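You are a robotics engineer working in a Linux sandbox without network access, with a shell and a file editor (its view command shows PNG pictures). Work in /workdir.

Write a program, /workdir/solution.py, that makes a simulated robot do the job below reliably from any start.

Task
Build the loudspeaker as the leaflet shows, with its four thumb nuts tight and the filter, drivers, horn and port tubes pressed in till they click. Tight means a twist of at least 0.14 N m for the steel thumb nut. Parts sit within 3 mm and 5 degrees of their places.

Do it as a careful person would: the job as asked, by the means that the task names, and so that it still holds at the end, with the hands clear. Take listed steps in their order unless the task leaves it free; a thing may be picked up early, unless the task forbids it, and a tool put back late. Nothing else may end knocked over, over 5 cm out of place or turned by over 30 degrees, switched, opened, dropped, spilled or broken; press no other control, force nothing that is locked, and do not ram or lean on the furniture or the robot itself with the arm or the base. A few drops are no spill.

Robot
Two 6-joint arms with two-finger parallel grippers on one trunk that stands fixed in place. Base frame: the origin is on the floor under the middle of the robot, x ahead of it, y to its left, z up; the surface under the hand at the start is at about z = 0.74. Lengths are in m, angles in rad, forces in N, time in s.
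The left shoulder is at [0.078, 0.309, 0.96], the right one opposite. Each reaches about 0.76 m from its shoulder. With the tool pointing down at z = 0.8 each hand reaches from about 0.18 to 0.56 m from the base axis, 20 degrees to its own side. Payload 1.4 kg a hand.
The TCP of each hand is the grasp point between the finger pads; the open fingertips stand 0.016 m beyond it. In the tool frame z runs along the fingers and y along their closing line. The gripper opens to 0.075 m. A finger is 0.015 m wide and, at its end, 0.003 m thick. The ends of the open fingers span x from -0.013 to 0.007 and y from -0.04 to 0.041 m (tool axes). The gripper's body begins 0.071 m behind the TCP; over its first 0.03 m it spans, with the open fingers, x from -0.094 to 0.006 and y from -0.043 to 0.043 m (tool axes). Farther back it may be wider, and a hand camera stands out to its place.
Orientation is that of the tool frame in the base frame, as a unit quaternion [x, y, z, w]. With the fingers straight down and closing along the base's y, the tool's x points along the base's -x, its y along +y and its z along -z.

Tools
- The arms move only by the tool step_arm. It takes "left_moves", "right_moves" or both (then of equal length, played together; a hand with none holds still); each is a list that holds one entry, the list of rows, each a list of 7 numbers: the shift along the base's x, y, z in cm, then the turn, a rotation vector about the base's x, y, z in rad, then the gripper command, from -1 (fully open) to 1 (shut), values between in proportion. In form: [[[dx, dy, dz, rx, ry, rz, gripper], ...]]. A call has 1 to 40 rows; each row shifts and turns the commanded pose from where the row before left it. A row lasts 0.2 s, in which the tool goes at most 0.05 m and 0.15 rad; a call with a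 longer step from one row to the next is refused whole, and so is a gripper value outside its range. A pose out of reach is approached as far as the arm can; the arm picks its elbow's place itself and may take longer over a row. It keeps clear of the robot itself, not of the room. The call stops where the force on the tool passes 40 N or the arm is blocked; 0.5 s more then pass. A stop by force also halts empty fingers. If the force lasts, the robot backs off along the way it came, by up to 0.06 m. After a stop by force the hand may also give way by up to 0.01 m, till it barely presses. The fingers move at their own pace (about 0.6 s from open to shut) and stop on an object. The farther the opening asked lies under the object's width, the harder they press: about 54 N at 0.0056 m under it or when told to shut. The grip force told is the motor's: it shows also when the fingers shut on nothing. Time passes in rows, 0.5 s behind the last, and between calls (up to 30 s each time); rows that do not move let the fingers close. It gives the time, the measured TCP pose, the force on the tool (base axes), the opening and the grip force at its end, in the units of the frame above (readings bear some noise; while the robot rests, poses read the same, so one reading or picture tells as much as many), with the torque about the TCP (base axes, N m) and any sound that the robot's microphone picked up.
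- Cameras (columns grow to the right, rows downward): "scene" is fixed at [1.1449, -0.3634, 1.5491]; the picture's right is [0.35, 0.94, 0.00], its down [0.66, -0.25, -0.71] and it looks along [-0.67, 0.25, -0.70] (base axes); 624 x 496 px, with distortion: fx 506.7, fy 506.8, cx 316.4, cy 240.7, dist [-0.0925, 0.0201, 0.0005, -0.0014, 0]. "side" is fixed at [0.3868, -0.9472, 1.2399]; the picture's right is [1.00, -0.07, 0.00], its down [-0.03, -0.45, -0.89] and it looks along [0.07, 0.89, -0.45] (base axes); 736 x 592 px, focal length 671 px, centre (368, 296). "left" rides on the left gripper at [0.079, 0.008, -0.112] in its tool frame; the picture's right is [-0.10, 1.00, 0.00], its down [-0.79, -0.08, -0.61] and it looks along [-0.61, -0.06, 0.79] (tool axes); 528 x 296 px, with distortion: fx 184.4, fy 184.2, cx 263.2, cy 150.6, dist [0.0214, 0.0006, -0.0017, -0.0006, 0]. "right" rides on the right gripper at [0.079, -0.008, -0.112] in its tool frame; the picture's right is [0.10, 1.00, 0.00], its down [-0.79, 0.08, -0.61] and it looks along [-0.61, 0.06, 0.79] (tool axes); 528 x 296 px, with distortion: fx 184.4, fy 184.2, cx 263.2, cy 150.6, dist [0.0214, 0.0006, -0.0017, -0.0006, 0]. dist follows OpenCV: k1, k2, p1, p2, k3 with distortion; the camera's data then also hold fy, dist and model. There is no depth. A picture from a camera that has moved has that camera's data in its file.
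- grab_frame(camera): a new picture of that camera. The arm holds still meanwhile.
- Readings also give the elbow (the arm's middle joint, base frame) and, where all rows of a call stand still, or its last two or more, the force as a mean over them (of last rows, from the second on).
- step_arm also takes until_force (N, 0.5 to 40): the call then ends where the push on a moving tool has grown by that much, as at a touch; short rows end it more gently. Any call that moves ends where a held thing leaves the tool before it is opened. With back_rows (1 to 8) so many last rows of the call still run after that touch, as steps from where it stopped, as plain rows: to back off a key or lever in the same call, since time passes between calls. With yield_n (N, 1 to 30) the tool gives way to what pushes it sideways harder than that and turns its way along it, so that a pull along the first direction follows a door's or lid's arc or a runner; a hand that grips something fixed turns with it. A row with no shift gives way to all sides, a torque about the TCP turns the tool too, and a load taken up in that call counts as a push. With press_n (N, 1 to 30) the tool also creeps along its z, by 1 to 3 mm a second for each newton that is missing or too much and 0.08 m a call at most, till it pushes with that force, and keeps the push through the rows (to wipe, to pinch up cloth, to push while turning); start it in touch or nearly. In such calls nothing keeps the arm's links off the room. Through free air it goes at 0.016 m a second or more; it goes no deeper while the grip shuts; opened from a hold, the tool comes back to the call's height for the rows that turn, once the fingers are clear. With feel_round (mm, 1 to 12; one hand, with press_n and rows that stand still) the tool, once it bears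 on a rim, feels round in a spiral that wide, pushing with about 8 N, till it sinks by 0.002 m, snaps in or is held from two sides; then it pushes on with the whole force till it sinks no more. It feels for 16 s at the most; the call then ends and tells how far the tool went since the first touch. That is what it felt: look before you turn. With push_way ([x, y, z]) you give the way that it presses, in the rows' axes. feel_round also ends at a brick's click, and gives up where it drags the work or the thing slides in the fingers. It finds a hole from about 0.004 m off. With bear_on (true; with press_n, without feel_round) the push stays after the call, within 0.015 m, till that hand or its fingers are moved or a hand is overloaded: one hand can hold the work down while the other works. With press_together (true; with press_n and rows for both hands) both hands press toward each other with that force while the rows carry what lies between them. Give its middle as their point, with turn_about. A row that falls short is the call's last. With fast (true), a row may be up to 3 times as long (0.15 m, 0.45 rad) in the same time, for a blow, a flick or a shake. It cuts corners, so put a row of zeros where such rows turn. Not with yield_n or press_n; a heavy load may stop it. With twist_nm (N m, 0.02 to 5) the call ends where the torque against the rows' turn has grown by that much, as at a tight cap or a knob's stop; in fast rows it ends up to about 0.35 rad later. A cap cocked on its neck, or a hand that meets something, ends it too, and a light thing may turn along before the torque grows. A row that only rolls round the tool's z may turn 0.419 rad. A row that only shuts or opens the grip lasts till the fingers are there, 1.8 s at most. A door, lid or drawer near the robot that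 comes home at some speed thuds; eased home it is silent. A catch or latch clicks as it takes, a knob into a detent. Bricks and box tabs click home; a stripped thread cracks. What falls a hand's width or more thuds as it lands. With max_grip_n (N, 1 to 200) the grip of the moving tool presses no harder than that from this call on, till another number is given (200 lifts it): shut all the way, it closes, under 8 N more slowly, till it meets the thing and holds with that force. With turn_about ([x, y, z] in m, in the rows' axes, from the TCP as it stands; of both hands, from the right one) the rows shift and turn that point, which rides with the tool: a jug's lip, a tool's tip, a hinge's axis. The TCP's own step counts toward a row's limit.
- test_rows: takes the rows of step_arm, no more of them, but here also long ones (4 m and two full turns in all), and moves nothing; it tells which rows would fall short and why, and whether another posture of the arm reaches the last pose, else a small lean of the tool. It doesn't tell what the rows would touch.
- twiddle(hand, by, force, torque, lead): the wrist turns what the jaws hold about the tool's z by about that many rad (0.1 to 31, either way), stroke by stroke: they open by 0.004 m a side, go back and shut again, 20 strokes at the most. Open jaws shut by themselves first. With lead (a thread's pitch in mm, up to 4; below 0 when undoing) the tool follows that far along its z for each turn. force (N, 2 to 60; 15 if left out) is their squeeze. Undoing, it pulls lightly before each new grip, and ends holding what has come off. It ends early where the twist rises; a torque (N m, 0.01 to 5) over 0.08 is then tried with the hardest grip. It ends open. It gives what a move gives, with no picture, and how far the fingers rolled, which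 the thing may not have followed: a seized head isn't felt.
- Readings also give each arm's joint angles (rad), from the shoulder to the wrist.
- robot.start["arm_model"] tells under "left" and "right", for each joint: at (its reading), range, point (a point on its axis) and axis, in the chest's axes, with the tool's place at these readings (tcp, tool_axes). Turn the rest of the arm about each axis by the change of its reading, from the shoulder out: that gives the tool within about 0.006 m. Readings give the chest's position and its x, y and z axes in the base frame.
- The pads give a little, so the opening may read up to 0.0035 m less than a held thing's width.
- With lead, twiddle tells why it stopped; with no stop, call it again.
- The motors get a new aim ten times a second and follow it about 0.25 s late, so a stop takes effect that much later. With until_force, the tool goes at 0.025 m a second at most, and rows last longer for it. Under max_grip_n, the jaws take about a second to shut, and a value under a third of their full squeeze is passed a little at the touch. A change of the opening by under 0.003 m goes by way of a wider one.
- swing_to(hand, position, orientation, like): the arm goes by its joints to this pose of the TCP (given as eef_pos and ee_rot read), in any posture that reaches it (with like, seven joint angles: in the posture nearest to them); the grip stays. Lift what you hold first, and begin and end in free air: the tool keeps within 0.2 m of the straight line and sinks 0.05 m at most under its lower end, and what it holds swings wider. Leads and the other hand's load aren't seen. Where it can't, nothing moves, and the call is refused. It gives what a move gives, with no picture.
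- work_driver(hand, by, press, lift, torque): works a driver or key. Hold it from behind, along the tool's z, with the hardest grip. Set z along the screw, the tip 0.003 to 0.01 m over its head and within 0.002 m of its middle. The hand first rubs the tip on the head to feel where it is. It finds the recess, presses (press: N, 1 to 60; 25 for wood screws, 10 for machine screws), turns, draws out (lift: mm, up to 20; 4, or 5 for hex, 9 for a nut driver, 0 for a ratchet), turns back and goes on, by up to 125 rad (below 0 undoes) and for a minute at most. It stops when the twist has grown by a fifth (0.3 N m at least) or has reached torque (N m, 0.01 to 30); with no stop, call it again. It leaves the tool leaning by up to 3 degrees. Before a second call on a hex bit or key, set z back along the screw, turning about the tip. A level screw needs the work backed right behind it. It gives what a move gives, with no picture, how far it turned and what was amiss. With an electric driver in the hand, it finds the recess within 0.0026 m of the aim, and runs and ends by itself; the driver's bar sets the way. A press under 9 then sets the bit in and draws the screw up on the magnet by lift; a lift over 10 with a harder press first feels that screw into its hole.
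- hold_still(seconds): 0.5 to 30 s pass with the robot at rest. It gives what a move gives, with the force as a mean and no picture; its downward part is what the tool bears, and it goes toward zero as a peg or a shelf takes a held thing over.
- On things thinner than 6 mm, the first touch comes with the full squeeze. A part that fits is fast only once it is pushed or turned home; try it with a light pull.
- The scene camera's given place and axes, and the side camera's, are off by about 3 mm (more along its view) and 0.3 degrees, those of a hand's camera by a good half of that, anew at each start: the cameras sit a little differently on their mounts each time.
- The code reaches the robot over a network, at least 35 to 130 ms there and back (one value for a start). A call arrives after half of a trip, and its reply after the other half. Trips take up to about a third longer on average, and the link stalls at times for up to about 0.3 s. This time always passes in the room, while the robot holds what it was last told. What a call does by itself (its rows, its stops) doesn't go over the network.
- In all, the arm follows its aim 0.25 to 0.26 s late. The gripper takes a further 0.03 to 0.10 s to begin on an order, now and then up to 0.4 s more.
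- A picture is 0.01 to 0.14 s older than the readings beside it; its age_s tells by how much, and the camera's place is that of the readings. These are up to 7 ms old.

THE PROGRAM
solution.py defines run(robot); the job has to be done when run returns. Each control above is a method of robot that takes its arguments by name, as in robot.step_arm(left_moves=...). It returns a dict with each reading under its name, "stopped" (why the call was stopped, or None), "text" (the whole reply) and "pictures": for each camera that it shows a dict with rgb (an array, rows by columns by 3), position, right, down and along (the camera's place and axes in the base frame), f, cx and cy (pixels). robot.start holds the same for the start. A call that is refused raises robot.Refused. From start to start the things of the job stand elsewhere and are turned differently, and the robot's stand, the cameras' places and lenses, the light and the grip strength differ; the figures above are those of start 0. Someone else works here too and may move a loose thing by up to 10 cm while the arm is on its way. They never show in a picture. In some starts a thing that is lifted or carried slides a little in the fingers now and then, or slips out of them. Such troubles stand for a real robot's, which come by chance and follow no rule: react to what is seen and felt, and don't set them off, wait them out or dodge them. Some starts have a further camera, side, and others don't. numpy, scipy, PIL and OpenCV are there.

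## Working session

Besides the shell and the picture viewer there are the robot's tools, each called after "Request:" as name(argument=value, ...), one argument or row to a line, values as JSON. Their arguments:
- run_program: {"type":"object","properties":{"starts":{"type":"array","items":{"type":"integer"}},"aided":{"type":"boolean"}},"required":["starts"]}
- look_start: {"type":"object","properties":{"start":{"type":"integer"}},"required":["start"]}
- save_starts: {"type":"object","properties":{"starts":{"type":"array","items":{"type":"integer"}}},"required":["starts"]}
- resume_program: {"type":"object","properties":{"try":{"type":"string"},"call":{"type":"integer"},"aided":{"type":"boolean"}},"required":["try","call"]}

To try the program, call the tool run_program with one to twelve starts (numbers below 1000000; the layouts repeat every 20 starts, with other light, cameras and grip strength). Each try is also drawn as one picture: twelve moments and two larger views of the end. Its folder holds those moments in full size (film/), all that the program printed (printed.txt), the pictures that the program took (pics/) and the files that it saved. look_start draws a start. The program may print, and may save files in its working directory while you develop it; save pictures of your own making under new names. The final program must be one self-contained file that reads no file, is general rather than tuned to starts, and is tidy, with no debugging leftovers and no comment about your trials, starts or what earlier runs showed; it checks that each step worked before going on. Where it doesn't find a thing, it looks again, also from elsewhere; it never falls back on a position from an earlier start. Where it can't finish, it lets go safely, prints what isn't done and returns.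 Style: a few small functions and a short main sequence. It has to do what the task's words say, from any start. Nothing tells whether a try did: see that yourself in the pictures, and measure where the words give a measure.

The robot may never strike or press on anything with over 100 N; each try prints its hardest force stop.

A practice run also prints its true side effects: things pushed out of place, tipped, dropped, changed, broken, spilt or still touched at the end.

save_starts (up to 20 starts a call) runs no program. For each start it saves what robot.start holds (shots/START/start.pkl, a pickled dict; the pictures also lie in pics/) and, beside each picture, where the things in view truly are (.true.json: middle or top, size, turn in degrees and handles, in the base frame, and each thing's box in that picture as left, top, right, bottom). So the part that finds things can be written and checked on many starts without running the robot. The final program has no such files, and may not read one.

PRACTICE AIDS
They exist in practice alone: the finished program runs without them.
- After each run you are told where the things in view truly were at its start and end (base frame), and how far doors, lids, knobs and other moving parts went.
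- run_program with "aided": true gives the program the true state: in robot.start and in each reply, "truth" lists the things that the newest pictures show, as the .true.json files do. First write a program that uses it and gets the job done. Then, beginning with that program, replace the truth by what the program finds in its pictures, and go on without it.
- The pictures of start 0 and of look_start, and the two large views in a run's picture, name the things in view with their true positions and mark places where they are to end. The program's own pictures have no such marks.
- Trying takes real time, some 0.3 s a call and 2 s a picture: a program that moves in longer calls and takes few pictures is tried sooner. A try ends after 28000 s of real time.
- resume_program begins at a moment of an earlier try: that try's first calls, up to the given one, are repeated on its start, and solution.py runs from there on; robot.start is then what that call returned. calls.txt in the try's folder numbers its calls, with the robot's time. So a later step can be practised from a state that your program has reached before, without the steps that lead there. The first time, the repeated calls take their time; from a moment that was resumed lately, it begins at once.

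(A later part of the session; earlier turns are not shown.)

```bash
cd /workdir; ls; cmp solution.py old/solution_037.py && echo same; wc solution.py; cat end035.txt | head -5; cat score.py
```

```text
__pycache__
build.py
crowd.py
dev.py
dev_solution.py
dim.pkl
e1.py
ed.py
end022.txt
end035.txt
events.py
exp.py
exp2.py
exp3.py
f1.txt
f2.txt
faults.py
feas.py
fing.pkl
fing2.pkl
fr.py
free.pkl
freefit.py
gaps.py
jerr.py
jl.py
kin.py
lag.py
lib_dev.py
mock.py
mock2.py
mock3.py
nutdata.py
old
ov.py
paddrift.py
paddrift2.py
paddrift3.py
padpics.py
padplan.py
padplan2.py
pics
poses.pkl
rec.py
rel.py
replay.py
runs
score.py
shapes.py
sheet.py
shots
solution.py
src
st3.py
start0
t.py
t2.py
tracing.py
v
vis.py
same
 1760 11028 84995 solution.py
118; cab 559 -84 787 -96; brace 563 -52 784 -6; pad 549 -190 762 84; brace 555 -116 784 -6; pad 570 23 762 85; baffle 560 -84 822 -96; filter 559 -84 765 -97; nut 494 -259 833 0; nut 624 91 833 0; nut 533 101 833 0; nut 585 -269 833 0; driver 562 -210 814 0; driver 582 -23 814 0; driver 569 -149 814 0; driver 589 38 814 0; horn 576 -86 814 -96
119; cab 561 -70 787 -95; brace 563 -38 784 -5; pad 552 -177 762 85; brace 558 -102 784 -5; pad 570 36 762 85; baffle 561 -71 822 -95; filter 561 -70 765 -95; nut 500 -246 833 0; nut 622 107 833 0; nut 530 114 833 0; nut 591 -254 833 0; driver 567 -196 814 0; driver 583 -9 814 0; driver 572 -135 814 0; driver 588 53 814 0; horn 577 -72 814 -95
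120; cab 557 -81 787 -94; brace 559 -48 784 -4; pad 549 -186 762 85; brace 554 -113 784 -4; pad 565 25 762 86; baffle 557 -81 822 -94; nut 497 -258 833 0; nut 616 96 833 0; nut 525 103 833 0; nut 589 -265 833 0; driver 563 -207 814 0; driver 578 -20 814 0; driver 568 -145 814 0; driver 582 42 814 0; horn 573 -83 814 -94; port 514 -172 814 0
121; cab 542 -85 787 -90; brace 543 -53 784 0; pad 542 -192 762 90; brace 542 -117 784 0; pad 543 20 762 90; baffle 543 -85 822 -90; filter 542 -85 765 -91; nut 497 -266 833 0; nut 588 96 833 0; nut 496 96 833 0; nut 589 -266 833 0; driver 559 -210 814 0; driver 559 -22 814 0; driver 559 -148 814 0; driver 559 40 814 0; horn 559 -85 814 -90
122; cab 544 -76 787 -95; brace 547 -44 784 -5; pad 535 -183 762 85; brace 541 -108 784 -5; pad 555 29 762 84; baffle 545 -77 822 -95; filter 544 -76 765 -95; nut 484 -253 833 0; nut 604 101 833 0; nut 513 108 833 0; nut 575 -260 833 0; driver 551 -202 814 0; driver 566 -15 814 0; driver 556 -141 814 0; driver 571 47 814 0; horn 561 -78 814 -94
"""end truth (mm, deg) -> errors in the cabinet's frame, fitted to nuts/drivers/horn/filter"""
import sys,numpy as np
SEATS={'brace':[(0,32),(0,-32)],'pad':[(0,106),(0,-106)],'baffle':[(0,0)],'filter':[(0,0)],'nut':[(-46,-181),(46,181),(-46,181),(46,-181)],'driver':[(16,y) for y in(-125,-63,63,125)],'horn':[(16,0)],'port':[(-36,94),(-36,-94)],'cab':[(0,0)]}
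Z=dict(brace=784,pad=762,baffle=822,filter=765,nut=833,driver=814,horn=814,port=814,cab=787)
for line in open(sys.argv[1]):
    if not line.strip(): continue
    k,*items=[s.split() for s in line.split(';')]
    T=[(i[0],np.array(i[1:3],float),float(i[3]),float(i[4])) for i in items]
    c,a=T[0][1],np.radians(T[0][3]+90)
    R=lambda a:np.array([[np.cos(a),-np.sin(a)],[np.sin(a),np.cos(a)]])
    near=lambda n,p:np.array(min(SEATS[n],key=lambda s:np.hypot(*(R(-a)@(p-c)-s))),float)
    P=[(near(n,p),p) for n,p,z,y in T if n in('nut','cab','filter')]
    A,B=np.array([p[0] for p in P]),np.array([p[1] for p in P]); A0,B0=A-A.mean(0),B-B.mean(0)
    a=np.arctan2((A0[:,0]*B0[:,1]-A0[:,1]*B0[:,0]).sum(),(A0*B0).sum()); c=B.mean(0)-R(a)@A.mean(0)
    out={}
    for n,p,z,y in T:
        e=np.r_[R(-a)@(p-c)-near(n,p),z-Z[n]]; dy=(y-np.degrees(a)+45)%90-45 if n in('brace','pad','baffle','filter','horn') else 0
        out.setdefault(n,[]).append((np.linalg.norm(e),abs(dy),e))
    print(k[0],' '.join('%s x%d %.1f/%.0f'%(n,len(v),max(x[0] for x in v),max(x[1] for x in v)) for n,v in out.items() if n!='cab'),'| pads',[tuple(x[2][:2].round(1).tolist()) for x in out['pad']])
```

Request:
run_program(
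  starts=[134,135,136,137,138,139,140,141],
)

```text
start 134: the program ran to its end; ended at 1804 s after 919 calls; force stops 0; side effects: none; picture: runs/038_start134/film.png
truly, at the start (base frame, m): plywood speaker cabinet middle [0.545, -0.076, 0.787], turned -95.0 degrees; plywood brace middle [0.623, -0.405, 0.78], turned -90.0 degrees; felt pad middle [0.563, -0.368, 0.758], turned -90.0 degrees; plywood brace middle [0.67, -0.405, 0.78], turned -90.0 degrees; felt pad middle [0.487, -0.368, 0.758], turned -90.0 degrees; speaker baffle middle [0.38, -0.09, 0.768], turned -91.0 degrees; filter module middle [0.525, -0.469, 0.761], turned -90.0 degrees; steel thumb nut middle [0.419, -0.333, 0.754], turned -90.0 degrees; steel thumb nut middle [0.419, -0.381, 0.754], turned -90.0 degrees; steel thumb nut middle [0.419, -0.429, 0.754], turned -90.0 degrees; steel thumb nut middle [0.419, -0.477, 0.754], turned -90.0 degrees; cone driver middle [0.45, 0.205, 0.77], turned -90.0 degrees; cone driver middle [0.45, 0.295, 0.77], turned -90.0 degrees; cone driver middle [0.545, 0.205, 0.77], turned -90.0 degrees; cone driver middle [0.545, 0.295, 0.77], turned -90.0 degrees; treble horn middle [0.645, 0.25, 0.77], turned -90.0 degrees
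truly, at the end (base frame, m): plywood speaker cabinet middle [0.543, -0.077, 0.787], turned -95.0 degrees; plywood brace middle [0.546, -0.045, 0.784], turned -5.0 degrees; felt pad middle [0.532, -0.183, 0.762], turned 84.0 degrees; plywood brace middle [0.54, -0.108, 0.784], turned -5.0 degrees; felt pad middle [0.554, 0.03, 0.762], turned 84.0 degrees; speaker baffle middle [0.544, -0.077, 0.822], turned -95.0 degrees; filter module middle [0.543, -0.077, 0.765], turned -95.0 degrees; steel thumb nut middle [0.481, -0.253, 0.833], turned -17.0 degrees; steel thumb nut middle [0.606, 0.099, 0.833], turned -14.0 degrees; steel thumb nut middle [0.514, 0.108, 0.833], turned 47.0 degrees; steel thumb nut middle [0.572, -0.261, 0.833], turned -39.0 degrees; cone driver middle [0.548, -0.203, 0.814], turned -127.0 degrees; cone driver middle [0.565, -0.016, 0.814], turned -126.0 degrees; cone driver middle [0.554, -0.142, 0.814], turned -140.0 degrees; cone driver middle [0.571, 0.045, 0.814], turned -110.0 degrees; treble horn middle [0.56, -0.079, 0.814], turned -96.0 degrees
The loudspeaker is built.

start 135: the program ran to its end; ended at 1718 s after 832 calls; force stops 0; side effects: none; picture: runs/038_start135/film.png
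truly, at the start (base frame, m): plywood speaker cabinet middle [0.556, -0.076, 0.787], turned -83.0 degrees; plywood brace middle [0.623, -0.405, 0.78], turned -90.0 degrees; felt pad middle [0.563, -0.368, 0.758], turned -90.0 degrees; plywood brace middle [0.67, -0.405, 0.78], turned -90.0 degrees; felt pad middle [0.487, -0.368, 0.758], turned -90.0 degrees; speaker baffle middle [0.383, -0.08, 0.768], turned -90.0 degrees; filter module middle [0.525, -0.469, 0.761], turned -90.0 degrees; steel thumb nut middle [0.419, -0.333, 0.754], turned -90.0 degrees; steel thumb nut middle [0.419, -0.381, 0.754], turned -90.0 degrees; steel thumb nut middle [0.419, -0.429, 0.754], turned -90.0 degrees; steel thumb nut middle [0.419, -0.477, 0.754], turned -90.0 degrees; cone driver middle [0.45, 0.205, 0.77], turned -90.0 degrees; cone driver middle [0.45, 0.295, 0.77], turned -90.0 degrees; cone driver middle [0.545, 0.205, 0.77], turned -90.0 degrees; cone driver middle [0.545, 0.295, 0.77], turned -90.0 degrees; treble horn middle [0.645, 0.25, 0.77], turned -90.0 degrees
truly, at the end (base frame, m): plywood speaker cabinet middle [0.556, -0.077, 0.787], turned -84.0 degrees; plywood brace middle [0.552, -0.045, 0.784], turned 7.0 degrees; felt pad middle [0.568, -0.182, 0.762], turned 96.0 degrees; plywood brace middle [0.559, -0.108, 0.784], turned 7.0 degrees; felt pad middle [0.544, 0.03, 0.762], turned 96.0 degrees; speaker baffle middle [0.557, -0.077, 0.822], turned -84.0 degrees; filter module middle [0.556, -0.077, 0.765], turned -84.0 degrees; steel thumb nut middle [0.53, -0.261, 0.833], turned -36.0 degrees; steel thumb nut middle [0.581, 0.108, 0.833], turned 5.0 degrees; steel thumb nut middle [0.49, 0.098, 0.833], turned 43.0 degrees; steel thumb nut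 middle [0.621, -0.251, 0.833], turned -48.0 degrees; cone driver middle [0.586, -0.199, 0.814], turned -129.0 degrees; cone driver middle [0.566, -0.012, 0.814], turned -129.0 degrees; cone driver middle [0.58, -0.137, 0.814], turned -160.0 degrees; cone driver middle [0.559, 0.049, 0.814], turned -114.0 degrees; treble horn middle [0.573, -0.075, 0.814], turned -84.0 degrees
The loudspeaker is built.

start 136: the program ran to its end; ended at 1778 s after 879 calls; force stops 0; side effects: none; picture: runs/038_start136/film.png
truly, at the start (base frame, m): plywood speaker cabinet middle [0.55, -0.082, 0.787], turned -89.0 degrees; plywood brace middle [0.623, -0.405, 0.78], turned -90.0 degrees; felt pad middle [0.563, -0.368, 0.758], turned -90.0 degrees; plywood brace middle [0.67, -0.405, 0.78], turned -90.0 degrees; felt pad middle [0.487, -0.368, 0.758], turned -90.0 degrees; speaker baffle middle [0.387, -0.085, 0.768], turned -90.0 degrees; filter module middle [0.525, -0.469, 0.761], turned -90.0 degrees; steel thumb nut middle [0.419, -0.333, 0.754], turned -90.0 degrees; steel thumb nut middle [0.419, -0.381, 0.754], turned -90.0 degrees; steel thumb nut middle [0.419, -0.429, 0.754], turned -90.0 degrees; steel thumb nut middle [0.419, -0.477, 0.754], turned -90.0 degrees; cone driver middle [0.44, 0.195, 0.77], turned -90.0 degrees; cone driver middle [0.44, 0.285, 0.77], turned -90.0 degrees; cone driver middle [0.535, 0.196, 0.77], turned -90.0 degrees; cone driver middle [0.535, 0.286, 0.77], turned -90.0 degrees; treble horn middle [0.635, 0.241, 0.77], turned -90.0 degrees
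truly, at the end (base frame, m): plywood speaker cabinet middle [0.549, -0.084, 0.787], turned -89.0 degrees; plywood brace middle [0.549, -0.052, 0.784], turned 1.0 degrees; felt pad middle [0.55, -0.19, 0.762], turned 91.0 degrees; plywood brace middle [0.549, -0.116, 0.784], turned 1.0 degrees; felt pad middle [0.547, 0.021, 0.762], turned 91.0 degrees; speaker baffle middle [0.55, -0.084, 0.822], turned -89.0 degrees; filter module middle [0.549, -0.084, 0.765], turned -90.0 degrees; steel thumb nut middle [0.505, -0.265, 0.833], turned -48.0 degrees; steel thumb nut middle [0.593, 0.098, 0.833], turned 11.0 degrees; steel thumb nut middle [0.501, 0.097, 0.833], turned 42.0 degrees; steel thumb nut middle [0.597, -0.264, 0.833], turned -30.0 degrees; cone driver middle [0.567, -0.209, 0.814], turned -120.0 degrees; cone driver middle [0.565, -0.021, 0.814], turned -120.0 degrees; cone driver middle [0.566, -0.147, 0.814], turned -135.0 degrees; cone driver middle [0.564, 0.041, 0.814], turned -118.0 degrees; treble horn middle [0.566, -0.084, 0.814], turned -89.0 degrees
The loudspeaker is built.

start 137: the program ran to its end; ended at 1715 s after 880 calls; force stops 0; side effects: none; picture: runs/038_start137/film.png
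truly, at the start (base frame, m): plywood speaker cabinet middle [0.553, -0.077, 0.787], turned -92.0 degrees; plywood brace middle [0.623, -0.405, 0.78], turned -90.0 degrees; felt pad middle [0.563, -0.368, 0.758], turned -90.0 degrees; plywood brace middle [0.67, -0.405, 0.78], turned -90.0 degrees; felt pad middle [0.487, -0.368, 0.758], turned -90.0 degrees; speaker baffle middle [0.381, -0.076, 0.768], turned -90.0 degrees; filter module middle [0.525, -0.469, 0.761], turned -90.0 degrees; steel thumb nut middle [0.419, -0.333, 0.754], turned -90.0 degrees; steel thumb nut middle [0.419, -0.381, 0.754], turned -90.0 degrees; steel thumb nut middle [0.419, -0.429, 0.754], turned -90.0 degrees; steel thumb nut middle [0.419, -0.477, 0.754], turned -90.0 degrees; cone driver middle [0.45, 0.205, 0.77], turned -90.0 degrees; cone driver middle [0.45, 0.295, 0.77], turned -90.0 degrees; cone driver middle [0.545, 0.205, 0.77], turned -90.0 degrees; cone driver middle [0.545, 0.295, 0.77], turned -90.0 degrees; treble horn middle [0.645, 0.25, 0.77], turned -90.0 degrees
truly, at the end (base frame, m): plywood speaker cabinet middle [0.552, -0.076, 0.787], turned -92.0 degrees; plywood brace middle [0.554, -0.044, 0.784], turned -2.0 degrees; felt pad middle [0.547, -0.183, 0.762], turned 88.0 degrees; plywood brace middle [0.551, -0.108, 0.784], turned -2.0 degrees; felt pad middle [0.557, 0.03, 0.762], turned 88.0 degrees; speaker baffle middle [0.553, -0.076, 0.822], turned -92.0 degrees; filter module middle [0.552, -0.076, 0.765], turned -92.0 degrees; steel thumb nut middle [0.499, -0.255, 0.833], turned -17.0 degrees; steel thumb nut middle [0.606, 0.103, 0.833], turned -2.0 degrees; steel thumb nut middle [0.514, 0.107, 0.833], turned 43.0 degrees; steel thumb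 nut middle [0.59, -0.259, 0.833], turned -48.0 degrees; cone driver middle [0.564, -0.202, 0.814], turned -125.0 degrees; cone driver middle [0.572, -0.014, 0.814], turned -123.0 degrees; cone driver middle [0.566, -0.14, 0.814], turned -138.0 degrees; cone driver middle [0.574, 0.048, 0.814], turned -123.0 degrees; treble horn middle [0.569, -0.077, 0.814], turned -93.0 degrees
Trying again: the horn is not where it was.
The loudspeaker is built.

start 138: the program ran to its end; ended at 1730 s after 850 calls; force stops 0; side effects: none; picture: runs/038_start138/film.png
truly, at the start (base frame, m): plywood speaker cabinet middle [0.559, -0.083, 0.787], turned -97.0 degrees; plywood brace middle [0.623, -0.405, 0.78], turned -90.0 degrees; felt pad middle [0.563, -0.368, 0.758], turned -90.0 degrees; plywood brace middle [0.67, -0.405, 0.78], turned -90.0 degrees; felt pad middle [0.487, -0.368, 0.758], turned -90.0 degrees; speaker baffle middle [0.383, -0.08, 0.768], turned -90.0 degrees; filter module middle [0.525, -0.469, 0.761], turned -90.0 degrees; steel thumb nut middle [0.419, -0.333, 0.754], turned -90.0 degrees; steel thumb nut middle [0.419, -0.381, 0.754], turned -90.0 degrees; steel thumb nut middle [0.419, -0.429, 0.754], turned -90.0 degrees; steel thumb nut middle [0.419, -0.477, 0.754], turned -90.0 degrees; cone driver middle [0.45, 0.205, 0.77], turned -90.0 degrees; cone driver middle [0.45, 0.295, 0.77], turned -90.0 degrees; cone driver middle [0.545, 0.205, 0.77], turned -90.0 degrees; cone driver middle [0.545, 0.295, 0.77], turned -90.0 degrees; treble horn middle [0.645, 0.25, 0.77], turned -90.0 degrees
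truly, at the end (base frame, m): plywood speaker cabinet middle [0.559, -0.084, 0.787], turned -96.0 degrees; plywood brace middle [0.562, -0.052, 0.784], turned -6.0 degrees; felt pad middle [0.548, -0.19, 0.762], turned 84.0 degrees; plywood brace middle [0.555, -0.116, 0.784], turned -6.0 degrees; felt pad middle [0.571, 0.022, 0.762], turned 84.0 degrees; speaker baffle middle [0.559, -0.085, 0.822], turned -96.0 degrees; filter module middle [0.559, -0.084, 0.765], turned -96.0 degrees; steel thumb nut middle [0.494, -0.259, 0.833], turned -29.0 degrees; steel thumb nut middle [0.624, 0.091, 0.833], turned -11.0 degrees; steel thumb nut middle [0.533, 0.101, 0.833], turned 33.0 degrees; steel thumb nut middle [0.585, -0.269, 0.833], turned -39.0 degrees; cone driver middle [0.561, -0.211, 0.814], turned -126.0 degrees; cone driver middle [0.582, -0.024, 0.814], turned -136.0 degrees; cone driver middle [0.568, -0.149, 0.814], turned -141.0 degrees; cone driver middle [0.589, 0.038, 0.814], turned -111.0 degrees; treble horn middle [0.575, -0.086, 0.814], turned -96.0 degrees
The loudspeaker is built.

start 139: the program ran to its end; ended at 1575 s after 810 calls; force stops 0; side effects: none; picture: runs/038_start139/film.png
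truly, at the start (base frame, m): plywood speaker cabinet middle [0.563, -0.069, 0.787], turned -95.0 degrees; plywood brace middle [0.623, -0.405, 0.78], turned -90.0 degrees; felt pad middle [0.563, -0.368, 0.758], turned -90.0 degrees; plywood brace middle [0.67, -0.405, 0.78], turned -90.0 degrees; felt pad middle [0.487, -0.368, 0.758], turned -90.0 degrees; speaker baffle middle [0.383, -0.08, 0.768], turned -90.0 degrees; filter module middle [0.525, -0.469, 0.761], turned -90.0 degrees; steel thumb nut middle [0.419, -0.333, 0.754], turned -90.0 degrees; steel thumb nut middle [0.419, -0.381, 0.754], turned -90.0 degrees; steel thumb nut middle [0.419, -0.429, 0.754], turned -90.0 degrees; steel thumb nut middle [0.419, -0.477, 0.754], turned -90.0 degrees; cone driver middle [0.45, 0.205, 0.77], turned -90.0 degrees; cone driver middle [0.45, 0.295, 0.77], turned -90.0 degrees; cone driver middle [0.545, 0.205, 0.77], turned -90.0 degrees; cone driver middle [0.545, 0.295, 0.77], turned -90.0 degrees; treble horn middle [0.645, 0.25, 0.77], turned -90.0 degrees
truly, at the end (base frame, m): plywood speaker cabinet middle [0.561, -0.069, 0.787], turned -95.0 degrees; plywood brace middle [0.564, -0.037, 0.784], turned -5.0 degrees; felt pad middle [0.552, -0.175, 0.762], turned 85.0 degrees; plywood brace middle [0.558, -0.1, 0.784], turned -5.0 degrees; felt pad middle [0.569, 0.036, 0.762], turned 85.0 degrees; speaker baffle middle [0.562, -0.069, 0.822], turned -95.0 degrees; filter module middle [0.561, -0.069, 0.765], turned -95.0 degrees; steel thumb nut middle [0.5, -0.245, 0.833], turned -17.0 degrees; steel thumb nut middle [0.622, 0.108, 0.833], turned -56.0 degrees; steel thumb nut middle [0.53, 0.116, 0.833], turned 46.0 degrees; steel thumb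 nut middle [0.591, -0.253, 0.833], turned -49.0 degrees; cone driver middle [0.567, -0.195, 0.814], turned -127.0 degrees; cone driver middle [0.583, -0.008, 0.814], turned -128.0 degrees; cone driver middle [0.572, -0.133, 0.814], turned -141.0 degrees; cone driver middle [0.588, 0.054, 0.814], turned -110.0 degrees; treble horn middle [0.578, -0.07, 0.814], turned -95.0 degrees
The loudspeaker is built.

start 140: the program ran to its end; ended at 1829 s after 970 calls; force stops 0; side effects: none; picture: runs/038_start140/film.png
truly, at the start (base frame, m): plywood speaker cabinet middle [0.557, -0.079, 0.787], turned -94.0 degrees; plywood brace middle [0.623, -0.405, 0.78], turned -90.0 degrees; felt pad middle [0.563, -0.368, 0.758], turned -90.0 degrees; plywood brace middle [0.67, -0.405, 0.78], turned -90.0 degrees; felt pad middle [0.487, -0.368, 0.758], turned -90.0 degrees; speaker baffle middle [0.396, -0.08, 0.768], turned -91.0 degrees; filter module middle [0.525, -0.469, 0.761], turned -90.0 degrees; steel thumb nut middle [0.419, -0.333, 0.754], turned -90.0 degrees; steel thumb nut middle [0.419, -0.381, 0.754], turned -90.0 degrees; steel thumb nut middle [0.419, -0.429, 0.754], turned -90.0 degrees; steel thumb nut middle [0.419, -0.477, 0.754], turned -90.0 degrees; cone driver middle [0.45, 0.205, 0.77], turned -90.0 degrees; cone driver middle [0.45, 0.295, 0.77], turned -90.0 degrees; cone driver middle [0.545, 0.205, 0.77], turned -90.0 degrees; cone driver middle [0.545, 0.295, 0.77], turned -90.0 degrees; treble horn middle [0.645, 0.25, 0.77], turned -90.0 degrees
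truly, at the end (base frame, m): plywood speaker cabinet middle [0.557, -0.08, 0.787], turned -94.0 degrees; plywood brace middle [0.56, -0.048, 0.784], turned -4.0 degrees; felt pad middle [0.55, -0.188, 0.762], turned 86.0 degrees; plywood brace middle [0.555, -0.112, 0.784], turned -4.0 degrees; felt pad middle [0.565, 0.026, 0.762], turned 85.0 degrees; speaker baffle middle [0.558, -0.08, 0.822], turned -94.0 degrees; filter module middle [0.557, -0.08, 0.765], turned -95.0 degrees; steel thumb nut middle [0.497, -0.257, 0.833], turned -17.0 degrees; steel thumb nut middle [0.617, 0.097, 0.833], turned -13.0 degrees; steel thumb nut middle [0.525, 0.104, 0.833], turned 25.0 degrees; steel thumb nut middle [0.589, -0.264, 0.833], turned -129.0 degrees; cone driver middle [0.564, -0.206, 0.814], turned -133.0 degrees; cone driver middle [0.579, -0.019, 0.814], turned -125.0 degrees; cone driver middle [0.569, -0.145, 0.814], turned -140.0 degrees; cone driver middle [0.583, 0.043, 0.814], turned -110.0 degrees; treble horn middle [0.574, -0.082, 0.814], turned -95.0 degrees
The loudspeaker is built.

start 141: the program ran to its end; ended at 1757 s after 869 calls; force stops 0; side effects: none; picture: runs/038_start141/film.png
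truly, at the start (base frame, m): plywood speaker cabinet middle [0.545, -0.083, 0.787], turned -90.0 degrees; plywood brace middle [0.623, -0.405, 0.78], turned -90.0 degrees; felt pad middle [0.563, -0.368, 0.758], turned -90.0 degrees; plywood brace middle [0.67, -0.405, 0.78], turned -90.0 degrees; felt pad middle [0.487, -0.368, 0.758], turned -90.0 degrees; speaker baffle middle [0.389, -0.073, 0.768], turned -91.0 degrees; filter module middle [0.525, -0.469, 0.761], turned -90.0 degrees; steel thumb nut middle [0.419, -0.333, 0.754], turned -90.0 degrees; steel thumb nut middle [0.419, -0.381, 0.754], turned -90.0 degrees; steel thumb nut middle [0.419, -0.429, 0.754], turned -90.0 degrees; steel thumb nut middle [0.419, -0.477, 0.754], turned -90.0 degrees; cone driver middle [0.472, 0.197, 0.77], turned -90.0 degrees; cone driver middle [0.472, 0.287, 0.77], turned -90.0 degrees; cone driver middle [0.567, 0.197, 0.77], turned -90.0 degrees; cone driver middle [0.567, 0.287, 0.77], turned -90.0 degrees; treble horn middle [0.667, 0.243, 0.77], turned -90.0 degrees
truly, at the end (base frame, m): plywood speaker cabinet middle [0.544, -0.084, 0.787], turned -91.0 degrees; plywood brace middle [0.545, -0.052, 0.784], turned -1.0 degrees; felt pad middle [0.543, -0.191, 0.762], turned 90.0 degrees; plywood brace middle [0.543, -0.117, 0.784], turned -1.0 degrees; felt pad middle [0.545, 0.021, 0.762], turned 89.0 degrees; speaker baffle middle [0.545, -0.085, 0.822], turned -91.0 degrees; filter module middle [0.544, -0.084, 0.765], turned -91.0 degrees; steel thumb nut middle [0.496, -0.265, 0.833], turned -17.0 degrees; steel thumb nut middle [0.592, 0.096, 0.833], turned -11.0 degrees; steel thumb nut middle [0.5, 0.097, 0.833], turned 42.0 degrees; steel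 thumb nut middle [0.588, -0.266, 0.833], turned -120.0 degrees; cone driver middle [0.559, -0.21, 0.814], turned -130.0 degrees; cone driver middle [0.561, -0.022, 0.814], turned -109.0 degrees; cone driver middle [0.56, -0.148, 0.814], turned -137.0 degrees; cone driver middle [0.562, 0.04, 0.814], turned -122.0 degrees; treble horn middle [0.561, -0.085, 0.814], turned -90.0 degrees
The loudspeaker is built.
```

```bash
cd /workdir; cat > end038.txt <<'E'
134; cab 543 -77 787 -95; brace 546 -45 784 -5; pad 532 -183 762 84; brace 540 -108 784 -5; pad 554 30 762 84; baffle 544 -77 822 -95; filter 543 -77 765 -95; nut 481 -253 833 0; nut 606 99 833 0; nut 514 108 833 0; nut 572 -261 833 0; driver 548 -203 814 0; driver 565 -16 814 0; driver 554 -142 814 0; driver 571 45 814 0; horn 560 -79 814 -96
135; cab 556 -77 787 -84; brace 552 -45 784 7; pad 568 -182 762 96; brace 559 -108 784 7; pad 544 30 762 96; baffle 557 -77 822 -84; filter 556 -77 765 -84; nut 530 -261 833 0; nut 581 108 833 0; nut 490 98 833 0; nut 621 -251 833 0; driver 586 -199 814 0; driver 566 -12 814 0; driver 580 -137 814 0; driver 559 49 814 0; horn 573 -75 814 -84
136; cab 549 -84 787 -89; brace 549 -52 784 1; pad 550 -190 762 91; brace 549 -116 784 1; pad 547 21 762 91; baffle 550 -84 822 -89; filter 549 -84 765 -90; nut 505 -265 833 0; nut 593 98 833 0; nut 501 97 833 0; nut 597 -264 833 0; driver 567 -209 814 0; driver 565 -21 814 0; driver 566 -147 814 0; driver 564 41 814 0; horn 566 -84 814 -89
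137; cab 552 -76 787 -92; brace 554 -44 784 -2; pad 547 -183 762 88; brace 551 -108 784 -2; pad 557 30 762 88; baffle 553 -76 822 -92; filter 552 -76 765 -92; nut 499 -255 833 0; nut 606 103 833 0; nut 514 107 833 0; nut 590 -259 833 0; driver 564 -202 814 0; driver 572 -14 814 0; driver 566 -140 814 0; driver 574 48 814 0; horn 569 -77 814 -93
138; cab 559 -84 787 -96; brace 562 -52 784 -6; pad 548 -190 762 84; brace 555 -116 784 -6; pad 571 22 762 84; baffle 559 -85 822 -96; filter 559 -84 765 -96; nut 494 -259 833 0; nut 624 91 833 0; nut 533 101 833 0; nut 585 -269 833 0; driver 561 -211 814 0; driver 582 -24 814 0; driver 568 -149 814 0; driver 589 38 814 0; horn 575 -86 814 -96
139; cab 561 -69 787 -95; brace 564 -37 784 -5; pad 552 -175 762 85; brace 558 -100 784 -5; pad 569 36 762 85; baffle 562 -69 822 -95; filter 561 -69 765 -95; nut 500 -245 833 0; nut 622 108 833 0; nut 530 116 833 0; nut 591 -253 833 0; driver 567 -195 814 0; driver 583 -8 814 0; driver 572 -133 814 0; driver 588 54 814 0; horn 578 -70 814 -95
140; cab 557 -80 787 -94; brace 560 -48 784 -4; pad 550 -188 762 86; brace 555 -112 784 -4; pad 565 26 762 85; baffle 558 -80 822 -94; filter 557 -80 765 -95; nut 497 -257 833 0; nut 617 97 833 0; nut 525 104 833 0; nut 589 -264 833 0; driver 564 -206 814 0; driver 579 -19 814 0; driver 569 -145 814 0; driver 583 43 814 0; horn 574 -82 814 -95
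141; cab 544 -84 787 -91; brace 545 -52 784 -1; pad 543 -191 762 90; brace 543 -117 784 -1; pad 545 21 762 89; baffle 545 -85 822 -91; filter 544 -84 765 -91; nut 496 -265 833 0; nut 592 96 833 0; nut 500 97 833 0; nut 588 -266 833 0; driver 559 -210 814 0; driver 561 -22 814 0; driver 560 -148 814 0; driver 562 40 814 0; horn 561 -85 814 -91
E
python3 score.py end038.txt; ls runs/038_start134 runs/038_start134/film; ls runs/037_start127; cat padpics.py; cat sheet.py; cat events.py
```

```text
134 brace x2 0.7/0 pad x2 1.6/1 baffle x1 0.8/0 filter x1 0.2/0 nut x4 0.4/0 driver x4 1.2/0 horn x1 1.1/1 | pads [(-1.3, -0.7), (0.9, 1.4)]
135 brace x2 0.5/1 pad x2 1.3/0 baffle x1 1.4/0 filter x1 0.5/0 nut x4 0.6/0 driver x4 1.5/0 horn x1 1.4/0 | pads [(0.6, -0.1), (0.2, 1.3)]
136 brace x2 0.5/0 pad x2 1.6/0 baffle x1 1.1/0 filter x1 0.3/1 nut x4 0.2/0 driver x4 0.9/0 horn x1 1.1/0 | pads [(-0.2, -0.3), (-0.8, -1.3)]
137 brace x2 0.5/0 pad x2 1.3/0 baffle x1 0.8/0 filter x1 0.2/0 nut x4 0.6/0 driver x4 1.3/0 horn x1 0.9/1 | pads [(-0.6, -1.1), (0.3, 0.1)]
138 brace x2 0.6/0 pad x2 0.8/0 baffle x1 1.0/0 filter x1 0.0/0 nut x4 0.2/0 driver x4 1.1/0 horn x1 0.3/0 | pads [(0.5, -0.6), (0.5, 0.7)]
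139 brace x2 0.6/0 pad x2 1.2/0 baffle x1 1.2/0 filter x1 0.4/0 nut x4 0.5/0 driver x4 1.2/0 horn x1 1.2/0 | pads [(0.2, -0.7), (-0.7, -1.0)]
140 brace x2 0.5/0 pad x2 2.6/1 baffle x1 1.0/0 filter x1 0.0/1 nut x4 0.2/0 driver x4 1.3/0 horn x1 1.3/1 | pads [(1.4, -2.2), (-0.2, 0.3)]
141 brace x2 0.9/0 pad x2 0.7/1 baffle x1 1.2/0 filter x1 0.3/0 nut x4 0.2/0 driver x4 0.9/0 horn x1 1.1/0 | pads [(0.2, -0.7), (-0.2, -0.7)]
runs/038_start134:
calls.txt
film
film.png
pics
printed.txt
solution.py

runs/038_start134/film:
00_0s.png
01_56s.png
02_111s.png
03_176s.png
04_276s.png
05_429s.png
06_600s.png
07_788s.png
08_970s.png
09_1204s.png
10_1488s.png
11_1804s.png
calls.txt
film
film.png
pics
printed.txt
solution.py
"""pad poses in the cabinet from the hand pictures of a pure run"""
from dev import *
def load(p):
    d=json.load(open(p[:-4]+'.json')); d['rgb']=np.array(Image.open(p).convert('RGB')); v=View(d)
    v.clear[203:,100:430]=0
    return v
END={l.split(';')[0].strip():[s.split() for s in l.split(';')[1:]] for l in open(sys.argv[1]) if l.strip()}
run=sys.argv[2]
for s in sys.argv[3:]:
    c=END[s][0]; cabpose=flat(int(c[1])/1e3,int(c[2])/1e3,.74,(int(c[4])+90)*DEG)
    print('start',s)
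    for p in sorted(glob.glob(f'runs/{run}_start{s}/pics/*_*.png'),key=lambda p:int(os.path.basename(p).split('_')[0])):
        n=int(os.path.basename(p).split('_')[0])
        if not 120<n<300 or 'scene' in p or 'side' in p: continue
        v=load(p)
        if v.pose[2,3]<0.93: continue
        cab=Thing('cabinet',cabpose,cabinet_shape()); cab.shape.fitted=[(SHAPES[k],q) for k,q in LEAFLET[:3]]
        if len(Marks(v,[cab]).owner)<300: continue
        prior=v.pose
        v.pose=best_aim(v,[cab],0.12,v.pose[:3,3]-v.pose[:3,2]*0.08)
        D=np.diag(np.r_[spread(15,15,4,4),spread(.01,.01,.001,.001)]**2)
        fit(v,[cab],D,(7,4)); v.pose=best_stand(v,[cab]); m=fit(v,[cab],D,(7,4,2.5))
        if m.match()[0]<.55: continue
        out=[]
        for k,q in LEAFLET[3:5]:
            pad=Thing('pad',cab.pose@q); w=copy(v)
            if len(Marks(w,[pad],[cab]).owner)<40: continue
            m2=fit(w,[cab,pad],np.diag(np.r_[spread(1,1,.3,.3),spread(.01,.01,.001,.001),spread(3,.1,.05,3)]**2),(5,3,2.5))
            if m2.match(1)[0]>.65:
                e=inverse(q)@inverse(cab.pose)@pad.pose
                out.append('%s [%.1f %.1f %.1f] %.2f/%d'%('L' if q[1,3]>0 else 'R',e[0,3]*1e3,e[1,3]*1e3,yaw_of(e)/DEG,*m2.match(1)))
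        if out: print(' ',os.path.basename(p),'%.2f/%d'%m.match(),'cam',(inverse(cab.pose)@v.pose)[:3,3].round(3)*1e3,*out)
"""contact sheet of the hand pictures of a pure run between two call numbers"""
import sys,glob,os
from PIL import Image,ImageDraw
run,a,b=sys.argv[1],int(sys.argv[2]),int(sys.argv[3]); k=float(sys.argv[4]) if len(sys.argv)>4 else .5
num=lambda p:int(os.path.basename(p).split('_')[0])
fs=[f for f in sorted(glob.glob(f'runs/{run}/pics/*_*.png'),key=num) if a<=num(f)<=b and ('left' in f or 'right' in f)]
w,h=int(528*k),int(296*k); c=1600//w
W=Image.new('RGB',(w*c,h*((len(fs)+c-1)//c)))
for i,f in enumerate(fs):
    im=Image.open(f).convert('RGB').rotate(180).resize((w,h),Image.LANCZOS); ImageDraw.Draw(im).text((2,h-12),os.path.basename(f)[:-4],fill=(255,255,0)); W.paste(im,(w*(i%c),h*(i//c)))
W.save('v/sheet.png'); print(len(fs))
"""things that moved while no hand was near them; stops; sounds"""
import sys,glob
from dev import *
for d in sorted(glob.glob(f'runs/{sys.argv[1]}_start*')):
    C=calls(d.split('/')[1]); last=None; pos={}; out=[]; g=0
    for i,(n,k,r) in enumerate(C):
        for h in('left','right'):
            if h+'_eef_pos' in r: pos[h]=np.array(r[h+'_eef_pos']); g=max(g,r[h+'_grip_force'])
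        if r.get('stopped'): out.append(f"#{i} STOP {r['stopped'][:70]}")
        if r.get('heard') and r['heard'] not in('snap','click'): out.append(f"#{i} heard {r['heard']}")
        T=r.get('truth')
        if T and last:
            for t in T:
                same=[o for o in last[0] if o['name']==t['name']]
                if len(same)<sum(o['name']==t['name'] for o in T): continue
                o=min(same,key=lambda o:size(np.subtract(o['centre'],t['centre']))); dd=size(np.subtract(o['centre'],t['centre']))
                near=min(min(size(pos[h]-t['centre']),size(last[1][h]-o['centre'])) for h in pos)
                if dd>.004 and (near>.06 or 'cabinet' in t['name']): out.append(f"#{i} {t['name'][-10:]} {o['centre']}->{t['centre']} yaw {o['yaw']}->{t['yaw']}")
        if T: last=(T,dict(pos))
    print(d[5:],'grip',g,*out[:int(sys.argv[2]) if len(sys.argv)>2 else 6],sep='\n   ' if out else ' ')
```

View /workdir/runs/038_start134/film.png

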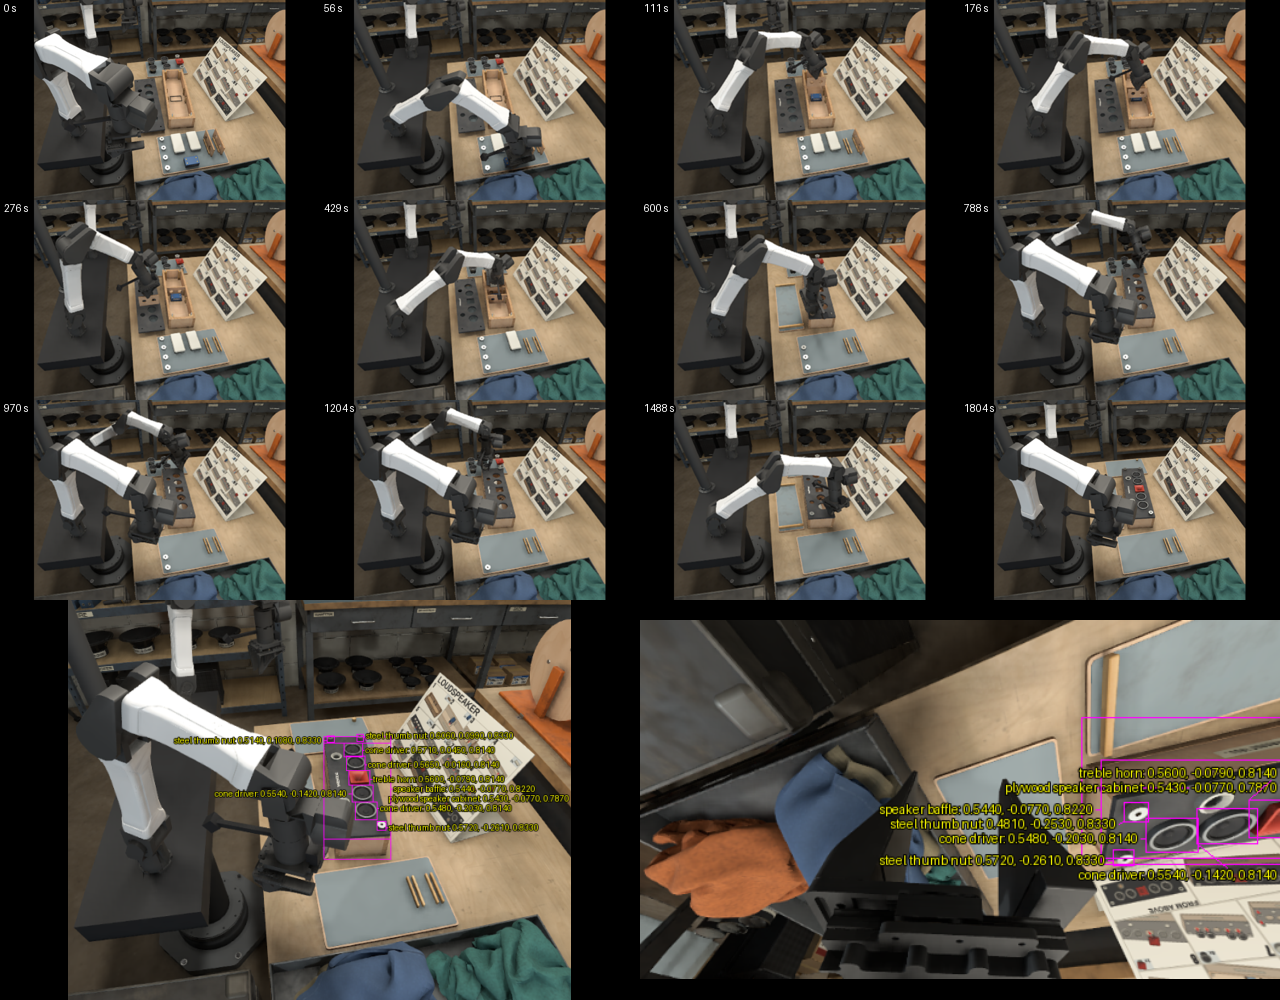

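```bash
cd /workdir; head -30 runs/038_start134/calls.txt | cut -c1-300; echo ...; tail -40 runs/038_start134/calls.txt | cut -c1-300; cat runs/038_start134/printed.txt; ls runs/038_start134/pics | sort -n | tail -12
```

```text
1 0.1 s grab_frame
2 3.6 s step_arm
3 7.9 s step_arm
4 8.1 s grab_frame
5 10.8 s step_arm
6 10.9 s grab_frame
7 12.7 s step_arm
8 12.8 s grab_frame
9 15.4 s step_arm
10 15.5 s grab_frame
11 17.4 s step_arm
12 17.5 s grab_frame
13 19.4 s step_arm
14 19.5 s grab_frame
15 22.2 s step_arm
16 25.1 s step_arm
17 25.2 s grab_frame
18 28.2 s step_arm
19 28.4 s grab_frame
20 30.3 s step_arm
21 30.4 s grab_frame
22 32.3 s step_arm
23 32.4 s grab_frame
24 34.7 s step_arm
25 34.8 s grab_frame
26 36.7 s step_arm
27 36.9 s grab_frame
28 50.1 s step_arm
29 50.2 s grab_frame
30 52.1 s step_arm
...
880 1749.7 s step_arm
881 1754.2 s step_arm
882 1754.3 s grab_frame
883 1755.7 s step_arm
884 1755.8 s grab_frame
885 1756.9 s step_arm
886 1758.4 s step_arm
887 1759.8 s step_arm
888 1761.3 s step_arm
889 1762.7 s step_arm
890 1764.2 s step_arm
891 1765.4 s step_arm
892 1766.6 s step_arm
893 1768.1 s step_arm
894 1768.2 s grab_frame
895 1772.8 s step_arm
896 1772.9 s grab_frame
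897 1774.5 s step_arm
898 1774.6 s grab_frame
899 1775.8 s step_arm
900 1776.9 s step_arm
901 1777.9 s step_arm
902 1779.0 s step_arm
903 1780.8 s step_arm
904 1785.1 s step_arm
905 1785.2 s grab_frame
906 1786.4 s step_arm
907 1786.5 s grab_frame
908 1787.8 s step_arm
909 1788.8 s step_arm
910 1790.2 s step_arm
911 1791.7 s step_arm
912 1793.2 s step_arm
913 1794.6 s step_arm
914 1796.0 s step_arm
915 1797.0 s step_arm
916 1798.1 s step_arm
917 1799.5 s step_arm
918 1799.6 s grab_frame
919 1803.6 s step_arm
The loudspeaker is built.
959_left.json
959_left.png
961_left.json
961_left.png
963_left.json
963_left.png
970_left.json
970_left.png
972_left.json
972_left.png
983_left.json
983_left.png
```

```bash
cd /workdir; grep -n "^def \|^class " solution.py | tail -70; sed -n '/^def run(/,$p' solution.py
```

```text
313:class View:
364:class Thing:
373:class Marks:
418:def fit(view, things, doubt, reaches=(6, 2.5), others=(), prior=None):
456:def direction(vectors):
461:def best_step(view, marks, pixels_after, ranges):
470:def best_aim(view, things, span, pivot):
479:def best_stand(view, things):
485:def best_place(view, thing, others):
494:def plane_maps(views, cells):
508:def candidates(views, shape, folds, ground, half):
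528:def likeness(views, thing, others):
536:class Belief:
589:def grip_pose(tip, yaw, lean, roll=0.0):
595:class Arm:
871:class Bench:
1022:class Kind:
1053:def grip_on(kind, yaw, lean, shift, roll=0.0):
1059:def fitness(bench, arm, pose, opening, rise, without):
1065:def opening_at(bench, pose, part, least):
1072:def best_stance(bench, arm, part, place, grip, rolls, spare, rise):
1087:class Plan:
1098:def in_chamber(name, pose, goal):
1102:def plan_move(bench, arms, part, source, goal, rise=0.01, landings=Kind.landings, leans=LEANS):
1125:def plan_route(bench, part, goal):
1146:def shove_path(pad, seat, axis, yaw, lean, roll):
1156:def plan_shove(bench, pad, seat):
1167:def plan_strokes(bench, arm, nut, seat):
1191:def seek(views, model, ground, half, known, count=1):
1208:def find_cabinet(bench):
1225:def lookouts(bench, aside=0.0):
1231:def look_from(bench, arm, pose):
1241:def note(bench, views, name, count, ground, half, deviations):
1249:def centre_tray(bench, tray, parts):
1257:def take_stock(bench, views):
1270:def survey(bench):
1285:def best_guess(bench, views, thing, seat):
1301:def vantages(bench, place, height):
1308:def find_again(bench, thing, seat):
1330:def offset(arm, seat):
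1335:def scatter(count):
1340:def grasp(bench, part, plan):
1363:def line_up(bench, arm, seat, heights, landmark=None):
1374:def circle(arm, seat, radius, heights, forces, count=8):
1383:def feed(arm, seat, low):
1398:def ease_up(arm, height, step):
1405:def let_go(bench, arm):
1419:def set_down(bench, arm, spot):
1430:def draw_out(arm):
1437:def square_up(bench, arm):
1457:def lay_in(bench, arm, seat):
1474:def lay_on(bench, arm, seat):
1478:def slide_in(bench, arm, seat):
1496:def grip_anew(arm, seat):
1510:def snap_in(bench, arm, seat):
1535:def centred(arm, stud):
1541:def onto_stud(arm, stud, angles):
1560:def nearest(arm, poses):
1565:def turn_nut(arm, poses, piece):
1576:def screw_down(bench, arm, seat):
1611:def set_in(bench, plan, seat):
1629:def inspect(bench, arm, part, seat):
1643:def shove(bench, pad, seat, way):
1660:def on_stud(bench, part, seat):
1664:def move_part(bench, part, seat):
1681:def free_hands(bench, seat):
1695:def sits(bench, part, seat, attempt):
1704:def fit_part(bench, name, seat):
1739:def withdraw(bench):
1750:def run(robot):
def run(robot):
    bench, steps = Bench(robot), list(LEAFLET)
    try:
        survey(bench)
        while steps:
            fit_part(bench, *steps[0])
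            steps.pop(0)
        print('The loudspeaker is built.')
    except (Trouble, robot.Refused) as trouble:
        print(f"Stopped: {trouble}. Not fitted: {', '.join(name for name, _ in steps)}.")
    withdraw(bench)
```

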